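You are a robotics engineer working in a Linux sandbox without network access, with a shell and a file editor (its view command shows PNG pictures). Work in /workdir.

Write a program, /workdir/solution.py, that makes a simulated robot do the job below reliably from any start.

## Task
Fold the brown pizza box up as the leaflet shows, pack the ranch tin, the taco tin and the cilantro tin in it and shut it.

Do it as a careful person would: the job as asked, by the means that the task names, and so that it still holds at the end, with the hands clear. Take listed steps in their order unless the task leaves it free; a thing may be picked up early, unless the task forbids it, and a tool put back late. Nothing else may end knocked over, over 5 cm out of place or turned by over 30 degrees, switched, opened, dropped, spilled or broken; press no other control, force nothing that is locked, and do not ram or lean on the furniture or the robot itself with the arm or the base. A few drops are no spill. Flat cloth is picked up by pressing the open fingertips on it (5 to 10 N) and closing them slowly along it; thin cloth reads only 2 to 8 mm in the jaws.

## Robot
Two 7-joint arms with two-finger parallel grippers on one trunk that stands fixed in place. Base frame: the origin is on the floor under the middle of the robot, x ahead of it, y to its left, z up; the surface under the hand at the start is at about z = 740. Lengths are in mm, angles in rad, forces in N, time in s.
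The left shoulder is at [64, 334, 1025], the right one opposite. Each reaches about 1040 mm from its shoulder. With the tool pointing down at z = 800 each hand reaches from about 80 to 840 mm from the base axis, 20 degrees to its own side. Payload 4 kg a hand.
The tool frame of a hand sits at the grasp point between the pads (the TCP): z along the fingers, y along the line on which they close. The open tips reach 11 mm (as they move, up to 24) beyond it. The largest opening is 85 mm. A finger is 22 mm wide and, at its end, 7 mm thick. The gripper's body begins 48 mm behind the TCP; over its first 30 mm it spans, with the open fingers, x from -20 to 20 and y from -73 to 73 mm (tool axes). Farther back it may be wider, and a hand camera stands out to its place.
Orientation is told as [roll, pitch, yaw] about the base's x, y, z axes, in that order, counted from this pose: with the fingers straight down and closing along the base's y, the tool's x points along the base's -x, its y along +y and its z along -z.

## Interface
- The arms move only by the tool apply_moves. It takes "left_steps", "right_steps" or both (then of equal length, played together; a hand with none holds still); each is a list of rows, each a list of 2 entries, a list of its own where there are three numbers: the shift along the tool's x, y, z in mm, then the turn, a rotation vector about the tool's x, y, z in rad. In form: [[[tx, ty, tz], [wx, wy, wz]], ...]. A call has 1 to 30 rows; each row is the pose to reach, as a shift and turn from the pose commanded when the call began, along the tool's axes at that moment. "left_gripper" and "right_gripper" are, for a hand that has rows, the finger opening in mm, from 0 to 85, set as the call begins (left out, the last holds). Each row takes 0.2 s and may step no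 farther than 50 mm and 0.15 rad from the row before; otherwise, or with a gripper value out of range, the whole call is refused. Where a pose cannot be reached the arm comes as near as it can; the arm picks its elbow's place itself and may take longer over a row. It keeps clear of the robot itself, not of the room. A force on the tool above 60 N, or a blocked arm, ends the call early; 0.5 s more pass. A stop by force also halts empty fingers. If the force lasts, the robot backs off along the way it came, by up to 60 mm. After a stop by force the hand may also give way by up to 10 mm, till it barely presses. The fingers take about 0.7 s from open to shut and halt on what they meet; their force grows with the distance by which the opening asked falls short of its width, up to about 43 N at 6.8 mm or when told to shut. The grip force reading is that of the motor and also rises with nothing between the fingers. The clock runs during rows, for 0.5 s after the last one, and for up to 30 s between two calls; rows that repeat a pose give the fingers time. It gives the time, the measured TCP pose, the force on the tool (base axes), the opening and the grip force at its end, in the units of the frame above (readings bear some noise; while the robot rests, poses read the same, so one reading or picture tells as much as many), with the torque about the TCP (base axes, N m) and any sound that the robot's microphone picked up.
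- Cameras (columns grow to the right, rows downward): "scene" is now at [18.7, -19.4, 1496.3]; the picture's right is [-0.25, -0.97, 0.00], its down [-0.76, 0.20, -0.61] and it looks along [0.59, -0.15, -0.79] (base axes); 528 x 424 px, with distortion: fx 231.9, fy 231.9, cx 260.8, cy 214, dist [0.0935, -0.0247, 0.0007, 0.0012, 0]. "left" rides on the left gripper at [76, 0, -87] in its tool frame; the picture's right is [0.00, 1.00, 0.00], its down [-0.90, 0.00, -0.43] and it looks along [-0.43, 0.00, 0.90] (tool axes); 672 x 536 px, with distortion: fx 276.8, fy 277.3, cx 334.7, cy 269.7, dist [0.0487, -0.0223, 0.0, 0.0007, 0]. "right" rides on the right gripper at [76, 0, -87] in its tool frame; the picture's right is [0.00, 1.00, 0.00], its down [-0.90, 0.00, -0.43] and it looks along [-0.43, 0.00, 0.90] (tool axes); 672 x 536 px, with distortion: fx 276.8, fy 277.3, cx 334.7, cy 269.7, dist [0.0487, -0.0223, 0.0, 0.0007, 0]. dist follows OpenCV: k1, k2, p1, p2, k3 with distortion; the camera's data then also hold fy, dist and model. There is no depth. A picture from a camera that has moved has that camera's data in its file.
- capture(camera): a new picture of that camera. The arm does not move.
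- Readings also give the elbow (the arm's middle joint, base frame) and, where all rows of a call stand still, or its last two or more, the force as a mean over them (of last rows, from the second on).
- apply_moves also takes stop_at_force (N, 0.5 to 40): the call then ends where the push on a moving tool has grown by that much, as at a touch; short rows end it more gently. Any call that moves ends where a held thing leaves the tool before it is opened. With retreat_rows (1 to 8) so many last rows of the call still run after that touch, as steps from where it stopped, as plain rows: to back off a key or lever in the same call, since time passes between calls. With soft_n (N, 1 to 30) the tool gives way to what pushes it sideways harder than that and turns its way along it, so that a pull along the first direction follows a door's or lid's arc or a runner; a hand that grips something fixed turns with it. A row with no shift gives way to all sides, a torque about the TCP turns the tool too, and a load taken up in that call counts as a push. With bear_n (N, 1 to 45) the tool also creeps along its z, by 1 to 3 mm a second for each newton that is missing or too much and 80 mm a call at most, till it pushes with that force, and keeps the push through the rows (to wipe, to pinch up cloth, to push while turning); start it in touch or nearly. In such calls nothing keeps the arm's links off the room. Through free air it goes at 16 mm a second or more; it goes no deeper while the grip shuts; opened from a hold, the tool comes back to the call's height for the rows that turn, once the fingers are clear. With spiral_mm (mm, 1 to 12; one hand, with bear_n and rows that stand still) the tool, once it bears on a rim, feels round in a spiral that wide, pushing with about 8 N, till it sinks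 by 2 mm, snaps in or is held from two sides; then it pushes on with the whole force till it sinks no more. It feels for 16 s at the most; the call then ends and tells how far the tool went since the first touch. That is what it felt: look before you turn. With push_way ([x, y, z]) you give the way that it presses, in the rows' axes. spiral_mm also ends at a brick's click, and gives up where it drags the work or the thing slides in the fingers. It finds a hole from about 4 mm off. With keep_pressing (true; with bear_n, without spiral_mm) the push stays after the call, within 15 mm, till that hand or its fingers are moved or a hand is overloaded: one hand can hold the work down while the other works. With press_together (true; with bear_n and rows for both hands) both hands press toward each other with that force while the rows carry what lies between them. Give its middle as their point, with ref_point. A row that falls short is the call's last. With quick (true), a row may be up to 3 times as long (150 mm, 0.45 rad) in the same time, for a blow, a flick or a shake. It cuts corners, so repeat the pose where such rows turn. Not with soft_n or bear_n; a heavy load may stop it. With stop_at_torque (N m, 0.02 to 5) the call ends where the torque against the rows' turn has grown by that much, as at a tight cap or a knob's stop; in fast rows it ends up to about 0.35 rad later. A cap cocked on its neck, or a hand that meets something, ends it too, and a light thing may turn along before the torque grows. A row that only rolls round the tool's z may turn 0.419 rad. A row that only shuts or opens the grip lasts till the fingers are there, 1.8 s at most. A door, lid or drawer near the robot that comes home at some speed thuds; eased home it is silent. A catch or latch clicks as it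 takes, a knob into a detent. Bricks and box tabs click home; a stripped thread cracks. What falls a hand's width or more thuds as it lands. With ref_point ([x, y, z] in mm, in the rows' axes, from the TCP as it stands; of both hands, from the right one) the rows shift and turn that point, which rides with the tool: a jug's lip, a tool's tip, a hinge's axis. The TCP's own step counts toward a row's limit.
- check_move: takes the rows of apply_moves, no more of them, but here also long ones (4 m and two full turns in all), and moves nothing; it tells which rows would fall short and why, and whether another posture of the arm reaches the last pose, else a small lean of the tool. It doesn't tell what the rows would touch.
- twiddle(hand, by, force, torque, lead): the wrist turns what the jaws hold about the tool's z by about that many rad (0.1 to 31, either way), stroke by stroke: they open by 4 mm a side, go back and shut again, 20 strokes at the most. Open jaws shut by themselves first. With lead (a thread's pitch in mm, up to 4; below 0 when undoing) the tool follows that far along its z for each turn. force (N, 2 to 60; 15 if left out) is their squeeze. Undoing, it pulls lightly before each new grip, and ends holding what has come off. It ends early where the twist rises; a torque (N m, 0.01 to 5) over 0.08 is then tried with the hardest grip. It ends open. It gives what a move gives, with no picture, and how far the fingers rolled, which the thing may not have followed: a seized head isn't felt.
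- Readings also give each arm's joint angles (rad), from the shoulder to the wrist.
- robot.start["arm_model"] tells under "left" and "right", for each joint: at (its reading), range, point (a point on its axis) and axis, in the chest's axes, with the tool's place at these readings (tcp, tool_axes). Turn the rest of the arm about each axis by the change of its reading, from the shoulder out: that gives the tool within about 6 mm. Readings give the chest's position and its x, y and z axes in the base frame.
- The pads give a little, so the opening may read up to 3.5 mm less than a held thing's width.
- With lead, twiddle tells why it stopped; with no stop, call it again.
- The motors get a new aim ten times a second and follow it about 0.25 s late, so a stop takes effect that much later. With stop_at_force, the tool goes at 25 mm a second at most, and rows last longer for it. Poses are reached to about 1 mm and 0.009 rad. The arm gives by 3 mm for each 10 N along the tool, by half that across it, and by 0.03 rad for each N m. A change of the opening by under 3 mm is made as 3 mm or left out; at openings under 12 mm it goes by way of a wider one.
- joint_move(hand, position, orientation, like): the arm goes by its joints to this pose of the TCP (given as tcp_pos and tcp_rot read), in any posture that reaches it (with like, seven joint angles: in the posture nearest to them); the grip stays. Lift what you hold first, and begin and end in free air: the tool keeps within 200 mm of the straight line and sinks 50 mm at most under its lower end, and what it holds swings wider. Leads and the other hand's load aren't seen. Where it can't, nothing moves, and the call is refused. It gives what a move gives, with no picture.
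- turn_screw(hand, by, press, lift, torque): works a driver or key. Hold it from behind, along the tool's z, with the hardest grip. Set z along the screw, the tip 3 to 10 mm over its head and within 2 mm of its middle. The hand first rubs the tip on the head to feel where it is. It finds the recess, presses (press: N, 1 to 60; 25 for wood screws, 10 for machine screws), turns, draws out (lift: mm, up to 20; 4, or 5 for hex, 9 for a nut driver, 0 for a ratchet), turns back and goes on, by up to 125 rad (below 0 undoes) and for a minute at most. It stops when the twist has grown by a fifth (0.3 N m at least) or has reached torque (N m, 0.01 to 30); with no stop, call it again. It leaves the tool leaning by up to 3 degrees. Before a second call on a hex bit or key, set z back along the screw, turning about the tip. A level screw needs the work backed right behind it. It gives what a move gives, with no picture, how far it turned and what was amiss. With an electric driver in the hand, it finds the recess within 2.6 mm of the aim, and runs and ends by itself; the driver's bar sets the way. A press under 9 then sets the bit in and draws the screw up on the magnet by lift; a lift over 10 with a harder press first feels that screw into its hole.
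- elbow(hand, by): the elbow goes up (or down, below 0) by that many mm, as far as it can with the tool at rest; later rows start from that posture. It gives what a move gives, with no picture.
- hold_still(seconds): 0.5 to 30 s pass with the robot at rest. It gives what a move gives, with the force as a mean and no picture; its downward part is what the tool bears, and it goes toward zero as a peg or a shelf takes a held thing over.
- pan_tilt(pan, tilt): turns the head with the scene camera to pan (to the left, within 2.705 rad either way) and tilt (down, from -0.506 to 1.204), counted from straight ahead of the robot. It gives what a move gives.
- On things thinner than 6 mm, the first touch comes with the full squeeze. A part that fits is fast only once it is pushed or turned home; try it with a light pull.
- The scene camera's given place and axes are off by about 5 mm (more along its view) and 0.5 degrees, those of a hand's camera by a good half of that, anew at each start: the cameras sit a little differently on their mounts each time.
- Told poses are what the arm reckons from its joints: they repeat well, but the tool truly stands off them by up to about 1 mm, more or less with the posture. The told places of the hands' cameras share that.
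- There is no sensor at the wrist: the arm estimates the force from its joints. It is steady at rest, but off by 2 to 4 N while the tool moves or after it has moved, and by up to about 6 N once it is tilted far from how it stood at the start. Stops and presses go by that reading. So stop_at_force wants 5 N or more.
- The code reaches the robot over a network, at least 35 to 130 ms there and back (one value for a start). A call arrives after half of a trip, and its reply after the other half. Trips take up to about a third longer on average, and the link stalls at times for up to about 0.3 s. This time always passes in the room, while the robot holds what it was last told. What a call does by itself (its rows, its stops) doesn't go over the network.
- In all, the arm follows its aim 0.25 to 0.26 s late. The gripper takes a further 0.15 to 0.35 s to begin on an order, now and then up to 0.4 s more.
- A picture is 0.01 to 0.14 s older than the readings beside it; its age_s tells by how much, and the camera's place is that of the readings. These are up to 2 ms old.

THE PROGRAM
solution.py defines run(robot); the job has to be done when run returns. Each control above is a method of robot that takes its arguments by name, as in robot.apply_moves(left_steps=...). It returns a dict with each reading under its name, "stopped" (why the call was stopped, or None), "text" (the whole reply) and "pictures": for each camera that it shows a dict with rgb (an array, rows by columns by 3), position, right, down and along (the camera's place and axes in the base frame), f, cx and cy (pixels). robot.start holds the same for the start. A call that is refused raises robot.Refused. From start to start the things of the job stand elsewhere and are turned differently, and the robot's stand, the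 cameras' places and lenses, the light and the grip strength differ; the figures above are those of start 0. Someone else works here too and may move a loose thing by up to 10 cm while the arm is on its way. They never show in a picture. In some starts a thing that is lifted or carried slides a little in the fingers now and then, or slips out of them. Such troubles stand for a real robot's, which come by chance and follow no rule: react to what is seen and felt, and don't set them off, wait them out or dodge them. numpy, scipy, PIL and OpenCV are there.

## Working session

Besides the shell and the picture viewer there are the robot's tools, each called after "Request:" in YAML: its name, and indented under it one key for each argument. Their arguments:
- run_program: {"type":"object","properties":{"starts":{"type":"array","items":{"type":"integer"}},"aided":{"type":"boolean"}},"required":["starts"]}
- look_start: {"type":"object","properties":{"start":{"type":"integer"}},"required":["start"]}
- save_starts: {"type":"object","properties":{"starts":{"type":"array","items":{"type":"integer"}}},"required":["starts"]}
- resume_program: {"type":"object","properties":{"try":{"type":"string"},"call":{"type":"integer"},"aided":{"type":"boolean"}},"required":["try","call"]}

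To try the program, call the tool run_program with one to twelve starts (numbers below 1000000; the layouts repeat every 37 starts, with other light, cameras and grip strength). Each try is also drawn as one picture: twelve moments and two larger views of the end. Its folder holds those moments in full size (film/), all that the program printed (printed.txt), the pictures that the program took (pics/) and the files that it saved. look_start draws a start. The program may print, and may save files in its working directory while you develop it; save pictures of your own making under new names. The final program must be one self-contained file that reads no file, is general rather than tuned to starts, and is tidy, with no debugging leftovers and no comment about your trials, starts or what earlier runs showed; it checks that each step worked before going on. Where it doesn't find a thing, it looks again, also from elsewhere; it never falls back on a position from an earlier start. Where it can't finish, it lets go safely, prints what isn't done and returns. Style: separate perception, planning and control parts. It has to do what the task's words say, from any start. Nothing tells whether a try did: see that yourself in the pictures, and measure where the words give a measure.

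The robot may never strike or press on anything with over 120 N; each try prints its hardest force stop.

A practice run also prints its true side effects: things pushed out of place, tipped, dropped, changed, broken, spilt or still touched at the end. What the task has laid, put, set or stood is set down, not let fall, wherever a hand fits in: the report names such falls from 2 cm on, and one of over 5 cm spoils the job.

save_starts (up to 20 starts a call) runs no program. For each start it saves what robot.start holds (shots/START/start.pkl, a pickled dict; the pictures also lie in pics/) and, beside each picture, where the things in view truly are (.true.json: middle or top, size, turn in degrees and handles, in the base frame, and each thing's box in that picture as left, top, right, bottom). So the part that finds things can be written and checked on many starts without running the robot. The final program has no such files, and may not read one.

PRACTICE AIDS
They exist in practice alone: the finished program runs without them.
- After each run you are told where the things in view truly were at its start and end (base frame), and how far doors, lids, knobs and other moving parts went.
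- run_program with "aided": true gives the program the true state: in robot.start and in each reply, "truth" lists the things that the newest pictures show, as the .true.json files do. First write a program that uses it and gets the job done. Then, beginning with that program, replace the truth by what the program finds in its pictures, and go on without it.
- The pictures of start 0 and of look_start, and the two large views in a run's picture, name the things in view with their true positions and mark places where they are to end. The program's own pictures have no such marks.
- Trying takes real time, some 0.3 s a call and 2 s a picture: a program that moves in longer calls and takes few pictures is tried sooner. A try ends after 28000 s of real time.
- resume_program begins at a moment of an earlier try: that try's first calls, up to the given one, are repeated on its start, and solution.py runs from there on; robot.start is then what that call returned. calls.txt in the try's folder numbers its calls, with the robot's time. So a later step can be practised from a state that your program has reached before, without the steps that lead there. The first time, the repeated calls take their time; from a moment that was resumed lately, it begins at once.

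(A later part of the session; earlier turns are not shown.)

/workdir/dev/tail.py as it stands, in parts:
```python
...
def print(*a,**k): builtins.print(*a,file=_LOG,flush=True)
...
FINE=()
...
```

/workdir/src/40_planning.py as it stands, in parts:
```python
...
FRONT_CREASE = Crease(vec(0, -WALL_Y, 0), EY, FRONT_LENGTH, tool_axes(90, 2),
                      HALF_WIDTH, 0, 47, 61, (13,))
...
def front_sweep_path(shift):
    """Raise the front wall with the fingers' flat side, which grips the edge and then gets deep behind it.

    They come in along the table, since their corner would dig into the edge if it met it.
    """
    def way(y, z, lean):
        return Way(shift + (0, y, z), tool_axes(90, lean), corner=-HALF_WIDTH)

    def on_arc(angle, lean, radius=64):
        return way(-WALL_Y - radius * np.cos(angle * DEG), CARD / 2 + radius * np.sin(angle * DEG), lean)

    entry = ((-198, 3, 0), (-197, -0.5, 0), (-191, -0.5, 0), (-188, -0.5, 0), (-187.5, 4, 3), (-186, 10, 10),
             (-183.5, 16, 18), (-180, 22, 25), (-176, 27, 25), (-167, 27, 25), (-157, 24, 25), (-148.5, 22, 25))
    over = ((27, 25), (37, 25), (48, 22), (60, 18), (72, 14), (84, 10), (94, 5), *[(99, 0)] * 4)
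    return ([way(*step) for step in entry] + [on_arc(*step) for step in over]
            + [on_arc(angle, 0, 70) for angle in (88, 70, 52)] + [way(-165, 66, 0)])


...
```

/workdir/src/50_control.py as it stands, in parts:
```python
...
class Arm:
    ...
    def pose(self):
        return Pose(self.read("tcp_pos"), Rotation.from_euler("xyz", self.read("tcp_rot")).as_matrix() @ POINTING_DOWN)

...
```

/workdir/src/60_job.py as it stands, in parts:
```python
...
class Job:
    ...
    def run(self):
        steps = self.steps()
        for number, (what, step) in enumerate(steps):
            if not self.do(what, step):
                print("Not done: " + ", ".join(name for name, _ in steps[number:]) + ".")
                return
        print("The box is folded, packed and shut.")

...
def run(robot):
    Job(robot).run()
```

```bash
cd /workdir && sed -i 's/(-176, 27, 25), (-167, 27, 25), (-157, 24, 25), (-148.5, 22, 25))/(-176, 27, 25), (-167, 27, 25), (-158, 26, 25), (-150, 26, 25))/' src/40_planning.py && cat > dev/x_mix.py <<'E'
_fsp=front_sweep_path
def front_sweep_path(s):
    global FINE; FINE=('roll_front',); print('   shift',s); return _fsp(s)
_rs=roll_stages
def roll_stages(h):
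    global FINE; FINE=(); return _rs(h)
def main(job):
    global FRONT_CREASE
    k=int(abs(job.right.pose.p[0]*10+job.left.pose.p[1]*10))%2
    if k: FRONT_CREASE=FRONT_CREASE._replace(rise=40,radius=66)
    print('LOWLIFT' if k else 'NORMALLIFT'); job.run()
E
X=dev/x_mix.py ./build dev 0 7
```

```text
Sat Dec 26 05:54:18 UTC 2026
```

Request:
run_program:
  starts: [45,82,49,119,120,41,13,19,24,32,25,11]
  aided: true

```text
start 45: the program ran to its end; ended at 299 s after 181 calls; force stops 0; side effects: none; picture: runs/095_start45/film.png
truly, at the start (base frame, mm): brown pizza box middle [417.0, -14.0, 741.0], turned 23.0 degrees; ranch tin middle [423.0, -323.0, 758.0], turned -124.0 degrees; brown pizza box inside top [416.0, -12.0, 743.0], turned 23.0 degrees; taco tin middle [510.0, -352.0, 758.0], turned -117.0 degrees; cilantro tin middle [581.0, -410.0, 758.0], turned -110.0 degrees; brown pizza box left side middle [310.0, -59.0, 741.0], turned to 0.0 degrees (shut 90.0, open 0.0); brown pizza box back wall middle [374.0, 89.0, 741.0], turned to -0.0 degrees (shut 90.0, open 0.0); brown pizza box left back ear middle [267.0, 43.0, 741.0], turned to 0.0 degrees (shut 90.0, open 0.0); brown pizza box front wall middle [460.0, -116.0, 741.0], turned to -0.0 degrees (shut 90.0, open 0.0); brown pizza box left front ear middle [354.0, -162.0, 741.0], turned to -0.0 degrees (shut 90.0, open 0.0); brown pizza box wall top middle [471.0, -142.0, 741.0], turned to -0.0 degrees (shut 90.0, open 0.0); brown pizza box right side middle [524.0, 31.0, 741.0], turned to 0.0 degrees (shut 90.0, open 0.0); seasoning board middle [506.0, -359.0, 744.0], turned -119.0 degrees; brown pizza box inner wall middle [482.0, -167.0, 741.0], turned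 to 0.0 degrees (shut 90.0, open 0.0); brown pizza box right back ear middle [481.0, 133.0, 741.0], turned to 0.0 degrees (shut 90.0, open 0.0); brown pizza box right front ear middle [568.0, -72.0, 741.0], turned to -0.0 degrees (shut 90.0, open 0.0)
truly, at the end (base frame, mm): brown pizza box middle [437.0, -75.0, 742.0], turned 0.0 degrees; ranch tin middle [423.0, -323.0, 758.0], turned -124.0 degrees; brown pizza box inside top [437.0, -73.0, 743.0], turned 0.0 degrees; taco tin middle [510.0, -352.0, 758.0], turned -117.0 degrees; cilantro tin middle [581.0, -410.0, 758.0], turned -110.0 degrees; brown pizza box wall top middle [437.0, -158.0, 791.0], turned to 82.6 degrees (shut 90.0, open 0.0); brown pizza box inner wall middle [437.0, -154.0, 767.0], turned to 96.5 degrees (shut 90.0, open 0.0); brown pizza box front wall middle [437.0, -162.0, 766.0], turned to 89.5 degrees (shut 90.0, open 0.0); brown pizza box lid flap middle [437.0, 244.0, 742.0], turned to 0.2 degrees (shut 90.0, open 0.0); brown pizza box right side middle [528.0, -75.0, 766.0], turned to 91.1 degrees (shut 90.0, open 0.0); brown pizza box left side middle [345.0, -75.0, 766.0], turned to 89.6 degrees (shut 90.0, open 0.0); brown pizza box lid middle [437.0, 143.0, 741.0], turned to 0.0 degrees (shut 90.0, open 0.0); brown pizza box left lid wing middle [331.0, 146.0, 742.0], turned to 0.2 degrees (shut 90.0, open 0.0); brown pizza box right back ear middle [501.0, 5.0, 765.0], turned to 96.5 degrees (shut 90.0, open 0.0); brown pizza box left back ear middle [373.0, 5.0, 766.0], turned to 96.6 degrees (shut 90.0, open 0.0); brown pizza box right lid wing middle [543.0, 146.0, 742.0], turned to 0.1 degrees (shut 90.0, open 0.0)
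truly, parts that move: brown pizza box left side turns from 90 (shut) to 0 (open) degrees: 0 at the start, 0 to 154.2 on the way, 89.6 at the end; brown pizza box back wall turns from 90 (shut) to 0 (open) degrees: -0 at the start, -0.2 to 0.2 on the way, 0.1 at the end; brown pizza box left back ear turns from 90 (shut) to 0 (open) degrees: 0 at the start, -57.4 to 172 on the way, 96.6 at the end; brown pizza box front wall turns from 90 (shut) to 0 (open) degrees: -0 at the start, -0 to 91.3 on the way, 89.5 at the end; brown pizza box left front ear turns from 90 (shut) to 0 (open) degrees: -0 at the start, -57.4 to 171.7 on the way, 89.6 at the end; brown pizza box wall top turns from 90 (shut) to 0 (open) degrees: -0 at the start, -0 to 98.5 on the way, 82.6 at the end; brown pizza box right side turns from 90 (shut) to 0 (open) degrees: 0 at the start, 0 to 157.1 on the way, 91.1 at the end; brown pizza box inner wall turns from 90 (shut) to 0 (open) degrees: 0 at the start, -1.6 to 110.4 on the way, 96.5 at the end

start 82: the program ran to its end; ended at 287 s after 173 calls; force stops 0; side effects: none; picture: runs/095_start82/film.png
truly, at the start (base frame, mm): brown pizza box middle [417.0, -14.0, 741.0], turned 23.0 degrees; ranch tin middle [423.0, -323.0, 758.0], turned -124.0 degrees; brown pizza box inside top [416.0, -12.0, 743.0], turned 23.0 degrees; taco tin middle [510.0, -352.0, 758.0], turned -117.0 degrees; cilantro tin middle [581.0, -410.0, 758.0], turned -110.0 degrees; seasoning board middle [506.0, -359.0, 744.0], turned -119.0 degrees; pizza box leaflet middle [717.0, -3.0, 873.0], turned -88.0 degrees; brown pizza box left front ear middle [354.0, -162.0, 741.0], turned to -0.0 degrees (shut 90.0, open 0.0); brown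 pizza box inner wall middle [482.0, -167.0, 741.0], turned to 0.0 degrees (shut 90.0, open 0.0); brown pizza box right side middle [524.0, 31.0, 741.0], turned to 0.0 degrees (shut 90.0, open 0.0); brown pizza box wall top middle [471.0, -142.0, 741.0], turned to -0.0 degrees (shut 90.0, open 0.0); brown pizza box right front ear middle [568.0, -72.0, 741.0], turned to -0.0 degrees (shut 90.0, open 0.0); brown pizza box right back ear middle [481.0, 133.0, 741.0], turned to 0.0 degrees (shut 90.0, open 0.0); brown pizza box front wall middle [460.0, -116.0, 741.0], turned to -0.0 degrees (shut 90.0, open 0.0); brown pizza box back wall middle [374.0, 89.0, 741.0], turned to -0.0 degrees (shut 90.0, open 0.0); brown pizza box right lid wing middle [429.0, 231.0, 741.0], turned to 0.0 degrees (shut 90.0, open 0.0)
truly, at the end (base frame, mm): brown pizza box middle [459.0, -73.0, 742.0], turned 0.0 degrees; ranch tin middle [423.0, -323.0, 758.0], turned -124.0 degrees; brown pizza box inside top [459.0, -71.0, 743.0], turned 0.0 degrees; taco tin middle [510.0, -352.0, 758.0], turned -117.0 degrees; cilantro tin middle [581.0, -410.0, 758.0], turned -110.0 degrees; brown pizza box wall top middle [459.0, -157.0, 791.0], turned to 84.9 degrees (shut 90.0, open 0.0); brown pizza box inner wall middle [459.0, -153.0, 767.0], turned to 94.2 degrees (shut 90.0, open 0.0); brown pizza box front wall middle [459.0, -160.0, 766.0], turned to 89.4 degrees (shut 90.0, open 0.0); brown pizza box lid flap middle [458.0, 246.0, 742.0], turned to 0.2 degrees (shut 90.0, open 0.0); brown pizza box right side middle [550.0, -73.0, 766.0], turned to 90.8 degrees (shut 90.0, open 0.0); brown pizza box left side middle [367.0, -73.0, 766.0], turned to 89.8 degrees (shut 90.0, open 0.0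); brown pizza box lid middle [458.0, 144.0, 741.0], turned to 0.0 degrees (shut 90.0, open 0.0); brown pizza box left lid wing middle [352.0, 147.0, 742.0], turned to 0.1 degrees (shut 90.0, open 0.0); brown pizza box right back ear middle [522.0, 7.0, 766.0], turned to 96.6 degrees (shut 90.0, open 0.0); brown pizza box left back ear middle [394.0, 7.0, 766.0], turned to 96.4 degrees (shut 90.0, open 0.0); brown pizza box right lid wing middle [564.0, 148.0, 742.0], turned to 0.1 degrees (shut 90.0, open 0.0)
truly, parts that move: brown pizza box left front ear turns from 90 (shut) to 0 (open) degrees: -0 at the start, -57.4 to 172 on the way, 89.6 at the end; brown pizza box inner wall turns from 90 (shut) to 0 (open) degrees: 0 at the start, -0.5 to 109.6 on the way, 94.2 at the end; brown pizza box right side turns from 90 (shut) to 0 (open) degrees: 0 at the start, 0 to 156.5 on the way, 90.8 at the end; brown pizza box wall top turns from 90 (shut) to 0 (open) degrees: -0 at the start, -0 to 98.3 on the way, 84.9 at the end; brown pizza box right front ear turns from 90 (shut) to 0 (open) degrees: -0 at the start, -65 to 171.8 on the way, 89.6 at the end; brown pizza box right back ear turns from 90 (shut) to 0 (open) degrees: 0 at the start, -65 to 172 on the way, 96.6 at the end; brown pizza box front wall turns from 90 (shut) to 0 (open) degrees: -0 at the start, -0 to 91 on the way, 89.4 at the end; brown pizza box back wall turns from 90 (shut) to 0 (open) degrees: -0 at the start, -0.3 to 0.3 on the way, -0.3 at the end

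start 49: the program ran to its end; ended at 275 s after 164 calls; force stops 0; side effects: none; picture: runs/095_start49/film.png
truly, at the start (base frame, mm): brown pizza box middle [658.0, -65.0, 741.0], turned 7.0 degrees; ranch tin middle [510.0, -308.0, 758.0], turned -120.0 degrees; brown pizza box inside top [658.0, -63.0, 743.0], turned 7.0 degrees; taco tin middle [598.0, -331.0, 758.0], turned -113.0 degrees; cilantro tin middle [673.0, -383.0, 758.0], turned -106.0 degrees; seasoning board middle [595.0, -338.0, 744.0], turned -115.0 degrees; brown pizza box left back ear middle [529.0, 30.0, 741.0], turned to 0.0 degrees (shut 90.0, open 0.0); brown pizza box left lid wing middle [524.0, 140.0, 741.0], turned to 0.0 degrees (shut 90.0, open 0.0); brown pizza box left side middle [543.0, -80.0, 741.0], turned to 0.0 degrees (shut 90.0, open 0.0); brown pizza box back wall middle [644.0, 46.0, 741.0], turned to -0.0 degrees (shut 90.0, open 0.0); brown pizza box lid middle [630.0, 151.0, 741.0], turned to 0.0 degrees (shut 90.0, open 0.0); brown pizza box left front ear middle [558.0, -191.0, 741.0], turned to -0.0 degrees (shut 90.0, open 0.0); brown pizza box inner wall middle [680.0, -230.0, 741.0], turned to 0.0 degrees (shut 90.0, open 0.0); brown pizza box wall top middle [676.0, -203.0, 741.0], turned to -0.0 degrees (shut 90.0, open 0.0); brown pizza box lid flap middle [617.0, 251.0, 741.0], turned to 0.0 degrees (shut 90.0, open 0.0); brown pizza box front wall middle [672.0, -175.0, 741.0], turned to -0.0 degrees (shut 90.0, open 0.0)
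truly, at the end (base frame, mm): brown pizza box middle [495.0, -75.0, 742.0], turned 0.0 degrees; ranch tin middle [510.0, -308.0, 758.0], turned -120.0 degrees; brown pizza box inside top [495.0, -73.0, 743.0], turned 0.0 degrees; taco tin middle [598.0, -331.0, 758.0], turned -113.0 degrees; cilantro tin middle [673.0, -383.0, 758.0], turned -106.0 degrees; brown pizza box wall top middle [495.0, -158.0, 791.0], turned to 87.4 degrees (shut 90.0, open 0.0); brown pizza box inner wall middle [495.0, -154.0, 767.0], turned to 91.8 degrees (shut 90.0, open 0.0); brown pizza box front wall middle [495.0, -161.0, 766.0], turned to 89.4 degrees (shut 90.0, open 0.0); brown pizza box lid flap middle [496.0, 244.0, 742.0], turned to 0.3 degrees (shut 90.0, open 0.0); brown pizza box right side middle [586.0, -75.0, 766.0], turned to 91.4 degrees (shut 90.0, open 0.0); brown pizza box left side middle [404.0, -74.0, 766.0], turned to 90.2 degrees (shut 90.0, open 0.0); brown pizza box lid middle [496.0, 143.0, 741.0], turned to 0.0 degrees (shut 90.0, open 0.0); brown pizza box right back ear middle [559.0, 5.0, 765.0], turned to 96.4 degrees (shut 90.0, open 0.0); brown pizza box left back ear middle [431.0, 6.0, 766.0], turned to 95.8 degrees (shut 90.0, open 0.0); brown pizza box right lid wing middle [602.0, 145.0, 742.0], turned to 0.4 degrees (shut 90.0, open 0.0); brown pizza box left lid wing middle [390.0, 146.0, 742.0], turned to 0.3 degrees (shut 90.0, open 0.0)
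truly, parts that move: brown pizza box left back ear turns from 90 (shut) to 0 (open) degrees: 0 at the start, -57.4 to 171.4 on the way, 95.8 at the end; brown pizza box left lid wing turns from 90 (shut) to 0 (open) degrees: 0 at the start, 0 to 0.4 on the way, 0.3 at the end; brown pizza box left side turns from 90 (shut) to 0 (open) degrees: 0 at the start, -0.7 to 154.4 on the way, 90.2 at the end; brown pizza box back wall turns from 90 (shut) to 0 (open) degrees: -0 at the start, -0.2 to 0.3 on the way, 0.1 at the end; brown pizza box lid turns from 90 (shut) to 0 (open) degrees: 0 at the start, -0.3 to 0.2 on the way, 0 at the end; brown pizza box left front ear turns from 90 (shut) to 0 (open) degrees: -0 at the start, -57.4 to 171.1 on the way, 89.6 at the end; brown pizza box inner wall turns from 90 (shut) to 0 (open) degrees: 0 at the start, -0.4 to 105.3 on the way, 91.8 at the end; brown pizza box wall top turns from 90 (shut) to 0 (open) degrees: -0 at the start, -0 to 98.3 on the way, 87.4 at the end

start 119: the program ran to its end; ended at 298 s after 172 calls; force stops 0; side effects: none; picture: runs/095_start119/film.png
truly, at the start (base frame, mm): brown pizza box middle [417.0, -14.0, 741.0], turned 23.0 degrees; ranch tin middle [423.0, -323.0, 758.0], turned -124.0 degrees; brown pizza box inside top [416.0, -12.0, 743.0], turned 23.0 degrees; taco tin middle [510.0, -352.0, 758.0], turned -117.0 degrees; cilantro tin middle [581.0, -410.0, 758.0], turned -110.0 degrees; pizza box leaflet middle [717.0, -3.0, 873.0], turned -88.0 degrees; brown pizza box left front ear middle [354.0, -162.0, 741.0], turned to -0.0 degrees (shut 90.0, open 0.0); seasoning board middle [506.0, -359.0, 744.0], turned -119.0 degrees; brown pizza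 box right side middle [524.0, 31.0, 741.0], turned to 0.0 degrees (shut 90.0, open 0.0); brown pizza box right front ear middle [568.0, -72.0, 741.0], turned to -0.0 degrees (shut 90.0, open 0.0); brown pizza box right back ear middle [481.0, 133.0, 741.0], turned to 0.0 degrees (shut 90.0, open 0.0); brown pizza box front wall middle [460.0, -116.0, 741.0], turned to -0.0 degrees (shut 90.0, open 0.0); brown pizza box inner wall middle [482.0, -167.0, 741.0], turned to 0.0 degrees (shut 90.0, open 0.0); brown pizza box wall top middle [471.0, -142.0, 741.0], turned to -0.0 degrees (shut 90.0, open 0.0); brown pizza box back wall middle [374.0, 89.0, 741.0], turned to -0.0 degrees (shut 90.0, open 0.0); brown pizza box left side middle [310.0, -59.0, 741.0], turned to 0.0 degrees (shut 90.0, open 0.0)
truly, at the end (base frame, mm): brown pizza box middle [438.0, -76.0, 742.0], turned 0.0 degrees; ranch tin middle [423.0, -323.0, 758.0], turned -124.0 degrees; brown pizza box inside top [438.0, -74.0, 743.0], turned 0.0 degrees; taco tin middle [510.0, -352.0, 758.0], turned -117.0 degrees; cilantro tin middle [581.0, -410.0, 758.0], turned -110.0 degrees; brown pizza box wall top middle [438.0, -159.0, 791.0], turned to 85.5 degrees (shut 90.0, open 0.0); brown pizza box inner wall middle [438.0, -156.0, 767.0], turned to 93.7 degrees (shut 90.0, open 0.0); brown pizza box front wall middle [438.0, -163.0, 766.0], turned to 89.4 degrees (shut 90.0, open 0.0); brown pizza box lid flap middle [438.0, 243.0, 742.0], turned to 0.2 degrees (shut 90.0, open 0.0); brown pizza box right side middle [529.0, -76.0, 766.0], turned to 91.0 degrees (shut 90.0, open 0.0); brown pizza box left side middle [347.0, -76.0, 766.0], turned to 90.5 degrees (shut 90.0, open 0.0); brown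 pizza box lid middle [438.0, 141.0, 741.0], turned to 0.0 degrees (shut 90.0, open 0.0); brown pizza box left lid wing middle [332.0, 145.0, 742.0], turned to 0.1 degrees (shut 90.0, open 0.0); brown pizza box right back ear middle [502.0, 4.0, 766.0], turned to 96.8 degrees (shut 90.0, open 0.0); brown pizza box left back ear middle [374.0, 4.0, 766.0], turned to 96.5 degrees (shut 90.0, open 0.0); brown pizza box right lid wing middle [544.0, 144.0, 742.0], turned to 0.1 degrees (shut 90.0, open 0.0)
truly, parts that move: brown pizza box left front ear turns from 90 (shut) to 0 (open) degrees: -0 at the start, -58.6 to 171.7 on the way, 89.6 at the end; brown pizza box right side turns from 90 (shut) to 0 (open) degrees: 0 at the start, 0 to 157.6 on the way, 91 at the end; brown pizza box right front ear turns from 90 (shut) to 0 (open) degrees: -0 at the start, -67.6 to 171.8 on the way, 89.6 at the end; brown pizza box right back ear turns from 90 (shut) to 0 (open) degrees: 0 at the start, -67.6 to 172 on the way, 96.8 at the end; brown pizza box front wall turns from 90 (shut) to 0 (open) degrees: -0 at the start, -0 to 91.3 on the way, 89.4 at the end; brown pizza box inner wall turns from 90 (shut) to 0 (open) degrees: 0 at the start, -0.7 to 109.8 on the way, 93.7 at the end; brown pizza box wall top turns from 90 (shut) to 0 (open) degrees: -0 at the start, -0 to 98.5 on the way, 85.5 at the end; brown pizza box back wall turns from 90 (shut) to 0 (open) degrees: -0 at the start, -0.1 to 0.3 on the way, -0.1 at the end

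start 120: the program ran to its end; ended at 314 s after 190 calls; force stops 0; side effects: none; picture: runs/095_start120/film.png
truly, at the start (base frame, mm): brown pizza box middle [455.0, 29.0, 741.0], turned 23.0 degrees; ranch tin middle [649.0, -370.0, 758.0], turned 59.0 degrees; brown pizza box inside top [454.0, 31.0, 743.0], turned 23.0 degrees; taco tin middle [561.0, -344.0, 758.0], turned 66.0 degrees; cilantro tin middle [487.0, -290.0, 758.0], turned 73.0 degrees; brown pizza box left side middle [348.0, -16.0, 741.0], turned to 0.0 degrees (shut 90.0, open 0.0); brown pizza box left back ear middle [305.0, 86.0, 741.0], turned to 0.0 degrees (shut 90.0, open 0.0); brown pizza box back wall middle [411.0, 132.0, 741.0], turned to -0.0 degrees (shut 90.0, open 0.0); brown pizza box left front ear middle [392.0, -119.0, 741.0], turned to -0.0 degrees (shut 90.0, open 0.0); brown pizza box front wall middle [498.0, -73.0, 741.0], turned to -0.0 degrees (shut 90.0, open 0.0); seasoning board middle [564.0, -337.0, 744.0], turned 64.0 degrees; brown pizza box left lid wing middle [271.0, 191.0, 741.0], turned to 0.0 degrees (shut 90.0, open 0.0); brown pizza box wall top middle [509.0, -99.0, 741.0], turned to -0.0 degrees (shut 90.0, open 0.0); brown pizza box right side middle [562.0, 75.0, 741.0], turned to 0.0 degrees (shut 90.0, open 0.0); brown pizza box lid middle [370.0, 229.0, 741.0], turned to -0.0 degrees (shut 90.0, open 0.0); brown pizza box right back ear middle [518.0, 177.0, 741.0], turned to 0.0 degrees (shut 90.0, open 0.0)
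truly, at the end (base frame, mm): brown pizza box middle [500.0, -69.0, 742.0], turned 0.0 degrees; ranch tin middle [649.0, -370.0, 758.0], turned 59.0 degrees; brown pizza box inside top [500.0, -67.0, 743.0], turned 0.0 degrees; taco tin middle [561.0, -344.0, 758.0], turned 66.0 degrees; cilantro tin middle [487.0, -290.0, 758.0], turned 73.0 degrees; brown pizza box wall top middle [499.0, -153.0, 791.0], turned to 86.1 degrees (shut 90.0, open 0.0); brown pizza box inner wall middle [499.0, -149.0, 767.0], turned to 93.1 degrees (shut 90.0, open 0.0); brown pizza box front wall middle [499.0, -156.0, 766.0], turned to 89.4 degrees (shut 90.0, open 0.0); brown pizza box lid flap middle [501.0, 250.0, 742.0], turned to 0.2 degrees (shut 90.0, open 0.0); brown pizza box right side middle [591.0, -70.0, 766.0], turned to 91.4 degrees (shut 90.0, open 0.0); brown pizza box left side middle [408.0, -69.0, 766.0], turned to 90.5 degrees (shut 90.0, open 0.0); brown pizza box lid middle [501.0, 148.0, 741.0], turned to 0.0 degrees (shut 90.0, open 0.0); brown pizza box right back ear middle [564.0, 11.0, 765.0], turned to 96.6 degrees (shut 90.0, open 0.0); brown pizza box left back ear middle [436.0, 11.0, 766.0], turned to 96.6 degrees (shut 90.0, open 0.0); brown pizza box left lid wing middle [395.0, 152.0, 742.0], turned to 0.2 degrees (shut 90.0, open 0.0); brown pizza box right lid wing middle [607.0, 151.0, 742.0], turned to 0.1 degrees (shut 90.0, open 0.0)
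truly, parts that move: brown pizza box left side turns from 90 (shut) to 0 (open) degrees: 0 at the start, 0 to 155.1 on the way, 90.5 at the end; brown pizza box left back ear turns from 90 (shut) to 0 (open) degrees: 0 at the start, -60.3 to 172 on the way, 96.6 at the end; brown pizza box back wall turns from 90 (shut) to 0 (open) degrees: -0 at the start, -0.2 to 0.3 on the way, 0 at the end; brown pizza box left front ear turns from 90 (shut) to 0 (open) degrees: -0 at the start, -60.3 to 171.8 on the way, 89.6 at the end; brown pizza box front wall turns from 90 (shut) to 0 (open) degrees: -0 at the start, -0 to 91.3 on the way, 89.4 at the end; brown pizza box left lid wing turns from 90 (shut) to 0 (open) degrees: 0 at the start, 0 to 0.3 on the way, 0.2 at the end; brown pizza box wall top turns from 90 (shut) to 0 (open) degrees: -0 at the start, -0 to 98.6 on the way, 86.1 at the end; brown pizza box right side turns from 90 (shut) to 0 (open) degrees: 0 at the start, 0 to 157.6 on the way, 91.4 at the end

start 41: the program ran to its end; ended at 298 s after 174 calls; force stops 0; side effects: none; picture: runs/095_start41/film.png
truly, at the start (base frame, mm): brown pizza box middle [603.0, -28.0, 741.0], turned -17.0 degrees; ranch tin middle [706.0, -305.0, 758.0], turned 115.0 degrees; brown pizza box inside top [603.0, -26.0, 743.0], turned -17.0 degrees; taco tin middle [636.0, -364.0, 758.0], turned 122.0 degrees; cilantro tin middle [550.0, -395.0, 758.0], turned 129.0 degrees; brown pizza box left side middle [491.0, 6.0, 741.0], turned to 0.0 degrees (shut 90.0, open 0.0); brown pizza box left back ear middle [523.0, 112.0, 741.0], turned to 0.0 degrees (shut 90.0, open 0.0); brown pizza box left front ear middle [459.0, -102.0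, 741.0], turned to -0.0 degrees (shut 90.0, open 0.0); brown pizza box back wall middle [635.0, 79.0, 741.0], turned to -0.0 degrees (shut 90.0, open 0.0); brown pizza box left lid wing middle [565.0, 214.0, 741.0], turned to 0.0 degrees (shut 90.0, open 0.0); brown pizza box front wall middle [570.0, -134.0, 741.0], turned to -0.0 degrees (shut 90.0, open 0.0); brown pizza box wall top middle [562.0, -161.0, 741.0], turned to -0.0 degrees (shut 90.0, open 0.0); brown pizza box lid middle [665.0, 180.0, 741.0], turned to 0.0 degrees (shut 90.0, open 0.0); brown pizza box inner wall middle [554.0, -187.0, 741.0], turned to 0.0 degrees (shut 90.0, open 0.0); brown pizza box right side middle [714.0, -61.0, 741.0], turned to 0.0 degrees (shut 90.0, open 0.0); brown pizza box right back ear middle [746.0, 45.0, 741.0], turned to 0.0 degrees (shut 90.0, open 0.0)
truly, at the end (base frame, mm): brown pizza box middle [500.0, -77.0, 742.0], turned 0.0 degrees; ranch tin middle [706.0, -305.0, 758.0], turned 115.0 degrees; brown pizza box inside top [500.0, -76.0, 743.0], turned 0.0 degrees; taco tin middle [636.0, -364.0, 758.0], turned 122.0 degrees; cilantro tin middle [550.0, -395.0, 758.0], turned 129.0 degrees; brown pizza box wall top middle [500.0, -161.0, 791.0], turned to 87.8 degrees (shut 90.0, open 0.0); brown pizza box inner wall middle [500.0, -157.0, 767.0], turned to 91.3 degrees (shut 90.0, open 0.0); brown pizza box front wall middle [500.0, -164.0, 766.0], turned to 89.4 degrees (shut 90.0, open 0.0); brown pizza box left front ear middle [438.0, -161.0, 765.0], turned to 89.6 degrees (shut 90.0, open 0.0); brown pizza box lid flap middle [499.0, 241.0, 742.0], turned to 0.2 degrees (shut 90.0, open 0.0); brown pizza box left side middle [409.0, -78.0,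 766.0], turned to 91.3 degrees (shut 90.0, open 0.0); brown pizza box right side middle [591.0, -77.0, 766.0], turned to 91.5 degrees (shut 90.0, open 0.0); brown pizza box lid middle [499.0, 140.0, 741.0], turned to 0.1 degrees (shut 90.0, open 0.0); brown pizza box left back ear middle [436.0, 3.0, 765.0], turned to 96.5 degrees (shut 90.0, open 0.0); brown pizza box right back ear middle [563.0, 3.0, 765.0], turned to 96.7 degrees (shut 90.0, open 0.0); brown pizza box right lid wing middle [605.0, 143.0, 742.0], turned to 0.3 degrees (shut 90.0, open 0.0)
truly, parts that move: brown pizza box left side turns from 90 (shut) to 0 (open) degrees: 0 at the start, 0 to 156.7 on the way, 91.3 at the end; brown pizza box left back ear turns from 90 (shut) to 0 (open) degrees: 0 at the start, -64.9 to 172 on the way, 96.5 at the end; brown pizza box left front ear turns from 90 (shut) to 0 (open) degrees: -0 at the start, -64.9 to 171.9 on the way, 89.6 at the end; brown pizza box back wall turns from 90 (shut) to 0 (open) degrees: -0 at the start, -0.2 to 0.3 on the way, -0.1 at the end; brown pizza box left lid wing turns from 90 (shut) to 0 (open) degrees: 0 at the start, 0 to 0.1 on the way, 0.1 at the end; brown pizza box front wall turns from 90 (shut) to 0 (open) degrees: -0 at the start, -0 to 91.3 on the way, 89.4 at the end; brown pizza box wall top turns from 90 (shut) to 0 (open) degrees: -0 at the start, -0 to 98.5 on the way, 87.8 at the end; brown pizza box lid turns from 90 (shut) to 0 (open) degrees: 0 at the start, -0.3 to 0.1 on the way, 0.1 at the end

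start 13: the program ran to its end; ended at 282 s after 165 calls; force stops 0; side effects: none; picture: runs/095_start13/film.png
truly, at the start (base frame, mm): brown pizza box middle [583.0, -158.0, 741.0], turned 23.0 degrees; ranch tin middle [431.0, -509.0, 758.0], turned -82.0 degrees; brown pizza box inside top [582.0, -156.0, 743.0], turned 23.0 degrees; taco tin middle [516.0, -474.0, 758.0], turned -75.0 degrees; cilantro tin middle [607.0, -470.0, 758.0], turned -68.0 degrees; seasoning board middle [517.0, -482.0, 744.0], turned -77.0 degrees; brown pizza box left back ear middle [433.0, -101.0, 741.0], turned to 0.0 degrees (shut 90.0, open 0.0); brown pizza box back wall middle [540.0, -55.0, 741.0], turned to -0.0 degrees (shut 90.0, open 0.0); brown pizza box left lid wing middle [400.0, 4.0, 741.0], turned to 0.0 degrees (shut 90.0, open 0.0); brown pizza box left side middle [475.0, -203.0, 741.0], turned to 0.0 degrees (shut 90.0, open 0.0); brown pizza box lid middle [499.0, 43.0, 741.0], turned to 0.0 degrees (shut 90.0, open 0.0); brown pizza box left front ear middle [519.0, -306.0, 741.0], turned to -0.0 degrees (shut 90.0, open 0.0); brown pizza box right back ear middle [647.0, -11.0, 741.0], turned to 0.0 degrees (shut 90.0, open 0.0); brown pizza box lid flap middle [459.0, 136.0, 741.0], turned to 0.0 degrees (shut 90.0, open 0.0); brown pizza box right lid wing middle [595.0, 86.0, 741.0], turned to 0.0 degrees (shut 90.0, open 0.0); brown pizza box right side middle [690.0, -113.0, 741.0], turned to 0.0 degrees (shut 90.0, open 0.0)
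truly, at the end (base frame, mm): brown pizza box middle [501.0, -73.0, 742.0], turned 0.0 degrees; brown pizza box inside top [501.0, -72.0, 743.0], turned 0.0 degrees; taco tin middle [516.0, -474.0, 758.0], turned -75.0 degrees; cilantro tin middle [607.0, -470.0, 758.0], turned -68.0 degrees; brown pizza box wall top middle [501.0, -157.0, 791.0], turned to 85.3 degrees (shut 90.0, open 0.0); brown pizza box inner wall middle [501.0, -153.0, 767.0], turned to 93.8 degrees (shut 90.0, open 0.0); brown pizza box front wall middle [501.0, -160.0, 766.0], turned to 89.4 degrees (shut 90.0, open 0.0); brown pizza box lid flap middle [500.0, 246.0, 742.0], turned to 0.1 degrees (shut 90.0, open 0.0); brown pizza box right side middle [591.0, -73.0, 766.0], turned to 91.5 degrees (shut 90.0, open 0.0); brown pizza box left side middle [409.0, -73.0, 766.0], turned to 90.0 degrees (shut 90.0, open 0.0); brown pizza box lid middle [500.0, 144.0, 741.0], turned to 0.0 degrees (shut 90.0, open 0.0); brown pizza box right lid wing middle [606.0, 147.0, 742.0], turned to 0.3 degrees (shut 90.0, open 0.0); brown pizza box left lid wing middle [394.0, 147.0, 742.0], turned to 0.4 degrees (shut 90.0, open 0.0); brown pizza box left back ear middle [436.0, 7.0, 766.0], turned to 96.6 degrees (shut 90.0, open 0.0); brown pizza box right back ear middle [564.0, 7.0, 765.0], turned to 96.3 degrees (shut 90.0, open 0.0); brown pizza box back wall middle [500.0, 38.0, 742.0], turned to -0.0 degrees (shut 90.0, open 0.0)
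truly, parts that move: brown pizza box left back ear turns from 90 (shut) to 0 (open) degrees: 0 at the start, -59.8 to 172 on the way, 96.6 at the end; brown pizza box back wall turns from 90 (shut) to 0 (open) degrees: -0 at the start, -0.2 to 0.3 on the way, -0 at the end; brown pizza box left lid wing turns from 90 (shut) to 0 (open) degrees: 0 at the start, 0 to 0.5 on the way, 0.4 at the end; brown pizza box left side turns from 90 (shut) to 0 (open) degrees: 0 at the start, 0 to 155.2 on the way, 90 at the end; brown pizza box lid turns from 90 (shut) to 0 (open) degrees: 0 at the start, -0.3 to 0.2 on the way, 0 at the end; brown pizza box left front ear turns from 90 (shut) to 0 (open) degrees: -0 at the start, -59.8 to 171.9 on the way, 89.6 at the end; brown pizza box right back ear turns from 90 (shut) to 0 (open) degrees: 0 at the start, -68.2 to 172 on the way, 96.3 at the end; brown pizza box lid flap turns from 90 (shut) to 0 (open) degrees: 0 at the start, 0 to 0.2 on the way, 0.1 at the end

start 19: the program ran to its end; ended at 280 s after 169 calls; force stops 0; side effects: none; picture: runs/095_start19/film.png
truly, at the start (base frame, mm): brown pizza box middle [649.0, 46.0, 741.0], turned 23.0 degrees; ranch tin middle [582.0, -385.0, 758.0], turned -83.0 degrees; brown pizza box inside top [649.0, 48.0, 743.0], turned 23.0 degrees; taco tin middle [667.0, -350.0, 758.0], turned -76.0 degrees; cilantro tin middle [758.0, -346.0, 758.0], turned -69.0 degrees; brown pizza box left back ear middle [499.0, 103.0, 741.0], turned to 0.0 degrees (shut 90.0, open 0.0); brown pizza box left lid wing middle [466.0, 208.0, 741.0], turned to 0.0 degrees (shut 90.0, open 0.0); brown pizza box left side middle [543.0, 1.0, 741.0], turned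 to 0.0 degrees (shut 90.0, open 0.0); brown pizza box back wall middle [606.0, 149.0, 741.0], turned to -0.0 degrees (shut 90.0, open 0.0); seasoning board middle [669.0, -357.0, 744.0], turned -78.0 degrees; brown pizza box lid middle [565.0, 246.0, 741.0], turned to 0.0 degrees (shut 90.0, open 0.0); brown pizza box lid flap middle [525.0, 340.0, 741.0], turned to 0.0 degrees (shut 90.0, open 0.0); brown pizza box left front ear middle [587.0, -102.0, 741.0], turned to -0.0 degrees (shut 90.0, open 0.0); brown pizza box right back ear middle [713.0, 194.0, 741.0], turned to 0.0 degrees (shut 90.0, open 0.0); brown pizza box right lid wing middle [661.0, 291.0, 741.0], turned to 0.0 degrees (shut 90.0, open 0.0); brown pizza box front wall middle [693.0, -56.0, 741.0], turned to -0.0 degrees (shut 90.0, open 0.0)
truly, at the end (base frame, mm): brown pizza box middle [497.0, -76.0, 742.0], turned 0.0 degrees; ranch tin middle [582.0, -385.0, 758.0], turned -83.0 degrees; brown pizza box inside top [497.0, -75.0, 743.0], turned 0.0 degrees; taco tin middle [667.0, -350.0, 758.0], turned -76.0 degrees; brown pizza box wall top middle [497.0, -160.0, 791.0], turned to 87.4 degrees (shut 90.0, open 0.0); brown pizza box inner wall middle [497.0, -156.0, 767.0], turned to 91.8 degrees (shut 90.0, open 0.0); brown pizza box front wall middle [497.0, -163.0, 766.0], turned to 89.4 degrees (shut 90.0, open 0.0); brown pizza box lid flap middle [497.0, 242.0, 742.0], turned to 0.2 degrees (shut 90.0, open 0.0); brown pizza box left side middle [405.0, -76.0, 766.0], turned to 89.9 degrees (shut 90.0, open 0.0); brown pizza box right side middle [588.0, -76.0, 766.0], turned to 91.5 degrees (shut 90.0, open 0.0); brown pizza box lid middle [497.0, 141.0, 741.0], turned to 0.0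 degrees (shut 90.0, open 0.0); brown pizza box right lid wing middle [603.0, 144.0, 742.0], turned to 0.2 degrees (shut 90.0, open 0.0); brown pizza box left lid wing middle [391.0, 144.0, 742.0], turned to 0.4 degrees (shut 90.0, open 0.0); brown pizza box right back ear middle [560.0, 4.0, 765.0], turned to 96.6 degrees (shut 90.0, open 0.0); brown pizza box left back ear middle [433.0, 5.0, 766.0], turned to 94.7 degrees (shut 90.0, open 0.0); brown pizza box back wall middle [497.0, 35.0, 742.0], turned to -0.0 degrees (shut 90.0, open 0.0)
truly, parts that move: brown pizza box left back ear turns from 90 (shut) to 0 (open) degrees: 0 at the start, -57.9 to 170 on the way, 94.7 at the end; brown pizza box left lid wing turns from 90 (shut) to 0 (open) degrees: 0 at the start, 0 to 0.5 on the way, 0.4 at the end; brown pizza box left side turns from 90 (shut) to 0 (open) degrees: 0 at the start, -0.2 to 154.5 on the way, 89.9 at the end; brown pizza box back wall turns from 90 (shut) to 0 (open) degrees: -0 at the start, -0.1 to 0.3 on the way, -0 at the end; brown pizza box lid turns from 90 (shut) to 0 (open) degrees: 0 at the start, -0.3 to 0.1 on the way, 0 at the end; brown pizza box lid flap turns from 90 (shut) to 0 (open) degrees: 0 at the start, 0 to 0.2 on the way, 0.2 at the end; brown pizza box left front ear turns from 90 (shut) to 0 (open) degrees: -0 at the start, -58 to 170.3 on the way, 89.6 at the end; brown pizza box right back ear turns from 90 (shut) to 0 (open) degrees: 0 at the start, -68.6 to 172 on the way, 96.6 at the end

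start 24: the program ran to its end; ended at 267 s after 157 calls; force stops 0; side effects: none; picture: runs/095_start24/film.png
truly, at the start (base frame, mm): brown pizza box middle [517.0, 32.0, 741.0], turned -2.0 degrees; ranch tin middle [513.0, -328.0, 758.0], turned -118.0 degrees; brown pizza box inside top [517.0, 33.0, 743.0], turned -2.0 degrees; taco tin middle [602.0, -349.0, 758.0], turned -111.0 degrees; cilantro tin middle [678.0, -400.0, 758.0], turned -104.0 degrees; brown pizza box left side middle [401.0, 36.0, 741.0], turned to 0.0 degrees (shut 90.0, open 0.0); brown pizza box left front ear middle [397.0, -76.0, 741.0], turned to -0.0 degrees (shut 90.0, open 0.0); brown pizza box left back ear middle [405.0, 147.0, 741.0], turned to 0.0 degrees (shut 90.0, open 0.0); brown pizza box front wall middle [513.0, -80.0, 741.0], turned to -0.0 degrees (shut 90.0, open 0.0); brown pizza box wall top middle [512.0, -107.0, 741.0], turned to -0.0 degrees (shut 90.0, open 0.0); brown pizza box inner wall middle [511.0, -135.0, 741.0], turned to 0.0 degrees (shut 90.0, open 0.0); brown pizza box back wall middle [521.0, 143.0, 741.0], turned to -0.0 degrees (shut 90.0, open 0.0); seasoning board middle [599.0, -357.0, 744.0], turned -113.0 degrees; brown pizza box right side middle [633.0, 27.0, 741.0], turned to 0.0 degrees (shut 90.0, open 0.0); brown pizza box left lid wing middle [419.0, 256.0, 741.0], turned to 0.0 degrees (shut 90.0, open 0.0); brown pizza box right front ear middle [629.0, -85.0, 741.0], turned to -0.0 degrees (shut 90.0, open 0.0)
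truly, at the end (base frame, mm): brown pizza box middle [502.0, -76.0, 742.0], turned 0.0 degrees; ranch tin middle [513.0, -328.0, 758.0], turned -118.0 degrees; brown pizza box inside top [502.0, -74.0, 743.0], turned 0.0 degrees; taco tin middle [602.0, -349.0, 758.0], turned -111.0 degrees; cilantro tin middle [678.0, -400.0, 758.0], turned -104.0 degrees; brown pizza box wall top middle [502.0, -159.0, 791.0], turned to 86.2 degrees (shut 90.0, open 0.0); brown pizza box inner wall middle [502.0, -155.0, 767.0], turned to 93.0 degrees (shut 90.0, open 0.0); brown pizza box front wall middle [502.0, -162.0, 766.0], turned to 89.4 degrees (shut 90.0, open 0.0); brown pizza box lid flap middle [501.0, 243.0, 742.0], turned to 0.2 degrees (shut 90.0, open 0.0); brown pizza box left side middle [410.0, -76.0, 766.0], turned to 89.5 degrees (shut 90.0, open 0.0); brown pizza box right side middle [593.0, -76.0, 766.0], turned to 91.4 degrees (shut 90.0, open 0.0); brown pizza box lid middle [501.0, 142.0, 741.0], turned to 0.1 degrees (shut 90.0, open 0.0); brown pizza box left lid wing middle [395.0, 145.0, 742.0], turned to 0.1 degrees (shut 90.0, open 0.0); brown pizza box left back ear middle [437.0, 5.0, 766.0], turned to 96.2 degrees (shut 90.0, open 0.0); brown pizza box right back ear middle [565.0, 5.0, 765.0], turned to 96.3 degrees (shut 90.0, open 0.0); brown pizza box right lid wing middle [607.0, 145.0, 742.0], turned to 0.1 degrees (shut 90.0, open 0.0)
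truly, parts that move: brown pizza box left side turns from 90 (shut) to 0 (open) degrees: 0 at the start, 0 to 154 on the way, 89.5 at the end; brown pizza box left front ear turns from 90 (shut) to 0 (open) degrees: -0 at the start, -55.9 to 172 on the way, 89.6 at the end; brown pizza box left back ear turns from 90 (shut) to 0 (open) degrees: 0 at the start, -55.8 to 172 on the way, 96.2 at the end; brown pizza box front wall turns from 90 (shut) to 0 (open) degrees: -0 at the start, -0 to 90.8 on the way, 89.4 at the end; brown pizza box wall top turns from 90 (shut) to 0 (open) degrees: -0 at the start, -0 to 98.2 on the way, 86.2 at the end; brown pizza box inner wall turns from 90 (shut) to 0 (open) degrees: 0 at the start, -1.5 to 109.3 on the way, 93 at the end; brown pizza box back wall turns from 90 (shut) to 0 (open) degrees: -0 at the start, -0.2 to 0.3 on the way, -0.2 at the end; brown pizza box right side turns from 90 (shut) to 0 (open) degrees: 0 at the start, 0 to 157.9 on the way, 91.4 at the end

start 32: the program ran to its end; ended at 269 s after 156 calls; force stops 0; side effects: none; picture: runs/095_start32/film.png
truly, at the start (base frame, mm): brown pizza box middle [640.0, -77.0, 741.0], turned -3.0 degrees; ranch tin middle [750.0, -498.0, 758.0], turned -74.0 degrees; brown pizza box inside top [640.0, -76.0, 743.0], turned -3.0 degrees; taco tin middle [828.0, -451.0, 758.0], turned -67.0 degrees; cilantro tin middle [918.0, -433.0, 758.0], turned -60.0 degrees; brown pizza box left back ear middle [530.0, 39.0, 741.0], turned to 0.0 degrees (shut 90.0, open 0.0); brown pizza box left side middle [524.0, -71.0, 741.0], turned to -0.0 degrees (shut 90.0, open 0.0); brown pizza box inner wall middle [631.0, -244.0, 741.0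], turned to -0.0 degrees (shut 90.0, open 0.0); brown pizza box left front ear middle [518.0, -183.0, 741.0], turned to -0.0 degrees (shut 90.0, open 0.0); brown pizza box wall top middle [633.0, -216.0, 741.0], turned to -0.0 degrees (shut 90.0, open 0.0); brown pizza box left lid wing middle [546.0, 149.0, 741.0], turned to 0.0 degrees (shut 90.0, open 0.0); brown pizza box front wall middle [634.0, -188.0, 741.0], turned to -0.0 degrees (shut 90.0, open 0.0); brown pizza box back wall middle [646.0, 34.0, 741.0], turned to -0.0 degrees (shut 90.0, open 0.0); brown pizza box lid middle [652.0, 140.0, 741.0], turned to 0.0 degrees (shut 90.0, open 0.0); brown pizza box right front ear middle [750.0, -196.0, 741.0], turned to -0.0 degrees (shut 90.0, open 0.0); seasoning board middle [831.0, -458.0, 744.0], turned -69.0 degrees
truly, at the end (base frame, mm): brown pizza box middle [584.0, -75.0, 742.0], turned 0.0 degrees; ranch tin middle [750.0, -498.0, 758.0], turned -74.0 degrees; brown pizza box inside top [584.0, -73.0, 743.0], turned 0.0 degrees; taco tin middle [828.0, -451.0, 758.0], turned -67.0 degrees; cilantro tin middle [918.0, -433.0, 758.0], turned -60.0 degrees; brown pizza box wall top middle [584.0, -159.0, 791.0], turned to 87.5 degrees (shut 90.0, open 0.0); brown pizza box inner wall middle [584.0, -155.0, 767.0], turned to 91.7 degrees (shut 90.0, open 0.0); brown pizza box front wall middle [584.0, -162.0, 766.0], turned to 89.4 degrees (shut 90.0, open 0.0); brown pizza box lid flap middle [584.0, 244.0, 742.0], turned to 0.3 degrees (shut 90.0, open 0.0); brown pizza box right side middle [675.0, -75.0, 766.0], turned to 91.5 degrees (shut 90.0, open 0.0); brown pizza box left side middle [493.0, -75.0, 766.0], turned to 90.0 degrees (shut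 90.0, open 0.0); brown pizza box lid middle [584.0, 142.0, 741.0], turned to 0.0 degrees (shut 90.0, open 0.0); brown pizza box right lid wing middle [690.0, 145.0, 742.0], turned to 0.3 degrees (shut 90.0, open 0.0); brown pizza box left lid wing middle [478.0, 145.0, 742.0], turned to 0.5 degrees (shut 90.0, open 0.0); brown pizza box right back ear middle [648.0, 5.0, 765.0], turned to 96.4 degrees (shut 90.0, open 0.0); brown pizza box left back ear middle [520.0, 5.0, 766.0], turned to 95.9 degrees (shut 90.0, open 0.0)
truly, parts that move: brown pizza box left back ear turns from 90 (shut) to 0 (open) degrees: 0 at the start, -61.9 to 171.8 on the way, 95.9 at the end; brown pizza box left side turns from 90 (shut) to 0 (open) degrees: -0 at the start, -0.7 to 155.7 on the way, 90 at the end; brown pizza box inner wall turns from 90 (shut) to 0 (open) degrees: -0 at the start, -0 to 108.6 on the way, 91.7 at the end; brown pizza box left front ear turns from 90 (shut) to 0 (open) degrees: -0 at the start, -62 to 170.3 on the way, 89.6 at the end; brown pizza box wall top turns from 90 (shut) to 0 (open) degrees: -0 at the start, -0 to 97.9 on the way, 87.5 at the end; brown pizza box left lid wing turns from 90 (shut) to 0 (open) degrees: 0 at the start, 0 to 0.6 on the way, 0.5 at the end; brown pizza box front wall turns from 90 (shut) to 0 (open) degrees: -0 at the start, -0 to 90.8 on the way, 89.4 at the end; brown pizza box back wall turns from 90 (shut) to 0 (open) degrees: -0 at the start, -0.3 to 0.3 on the way, -0 at the end

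start 25: the program ran to its end; ended at 281 s after 160 calls; force stops 0; side effects: none; picture: runs/095_start25/film.png
truly, at the start (base frame, mm): brown pizza box middle [502.0, -14.0, 741.0], turned 19.0 degrees; ranch tin middle [724.0, -273.0, 758.0], turned 98.0 degrees; brown pizza box inside top [502.0, -13.0, 743.0], turned 19.0 degrees; taco tin middle [639.0, -308.0, 758.0], turned 105.0 degrees; cilantro tin middle [548.0, -313.0, 758.0], turned 112.0 degrees; brown pizza box back wall middle [467.0, 91.0, 741.0], turned to -0.0 degrees (shut 90.0, open 0.0); brown pizza box left back ear middle [357.0, 54.0, 741.0], turned to 0.0 degrees (shut 90.0, open 0.0); brown pizza box lid middle [433.0, 192.0, 741.0], turned to -0.0 degrees (shut 90.0, open 0.0); brown pizza box left side middle [392.0, -51.0, 741.0], turned to 0.0 degrees (shut 90.0, open 0.0); brown pizza box right back ear middle [577.0, 128.0, 741.0], turned to 0.0 degrees (shut 90.0, open 0.0); brown pizza box left lid wing middle [332.0, 161.0, 741.0], turned to 0.0 degrees (shut 90.0, open 0.0); brown pizza box right side middle [613.0, 23.0, 741.0], turned to 0.0 degrees (shut 90.0, open 0.0); brown pizza box right lid wing middle [533.0, 229.0, 741.0], turned to 0.0 degrees (shut 90.0, open 0.0); seasoning board middle [638.0, -300.0, 744.0], turned 103.0 degrees; brown pizza box front wall middle [538.0, -120.0, 741.0], turned to -0.0 degrees (shut 90.0, open 0.0); brown pizza box lid flap middle [401.0, 288.0, 741.0], turned to 0.0 degrees (shut 90.0, open 0.0)
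truly, at the end (base frame, mm): brown pizza box middle [503.0, -53.0, 742.0], turned 0.0 degrees; ranch tin middle [724.0, -273.0, 758.0], turned 98.0 degrees; brown pizza box inside top [503.0, -52.0, 743.0], turned 0.0 degrees; taco tin middle [639.0, -308.0, 758.0], turned 105.0 degrees; cilantro tin middle [548.0, -313.0, 758.0], turned 112.0 degrees; brown pizza box wall top middle [504.0, -137.0, 791.0], turned to 85.8 degrees (shut 90.0, open 0.0); brown pizza box inner wall middle [504.0, -133.0, 767.0], turned to 93.3 degrees (shut 90.0, open 0.0); brown pizza box front wall middle [504.0, -140.0, 766.0], turned to 89.4 degrees (shut 90.0, open 0.0); brown pizza box lid flap middle [503.0, 265.0, 742.0], turned to 0.1 degrees (shut 90.0, open 0.0); brown pizza box right side middle [595.0, -53.0, 766.0], turned to 90.9 degrees (shut 90.0, open 0.0); brown pizza box left side middle [412.0, -54.0, 766.0], turned to 90.1 degrees (shut 90.0, open 0.0); brown pizza box lid middle [503.0, 164.0, 741.0], turned to 0.0 degrees (shut 90.0, open 0.0); brown pizza box left back ear middle [439.0, 27.0, 766.0], turned to 96.5 degrees (shut 90.0, open 0.0); brown pizza box right back ear middle [567.0, 27.0, 766.0], turned to 96.6 degrees (shut 90.0, open 0.0); brown pizza box left lid wing middle [397.0, 167.0, 742.0], turned to 0.2 degrees (shut 90.0, open 0.0); brown pizza box right lid wing middle [609.0, 167.0, 742.0], turned to 0.2 degrees (shut 90.0, open 0.0)
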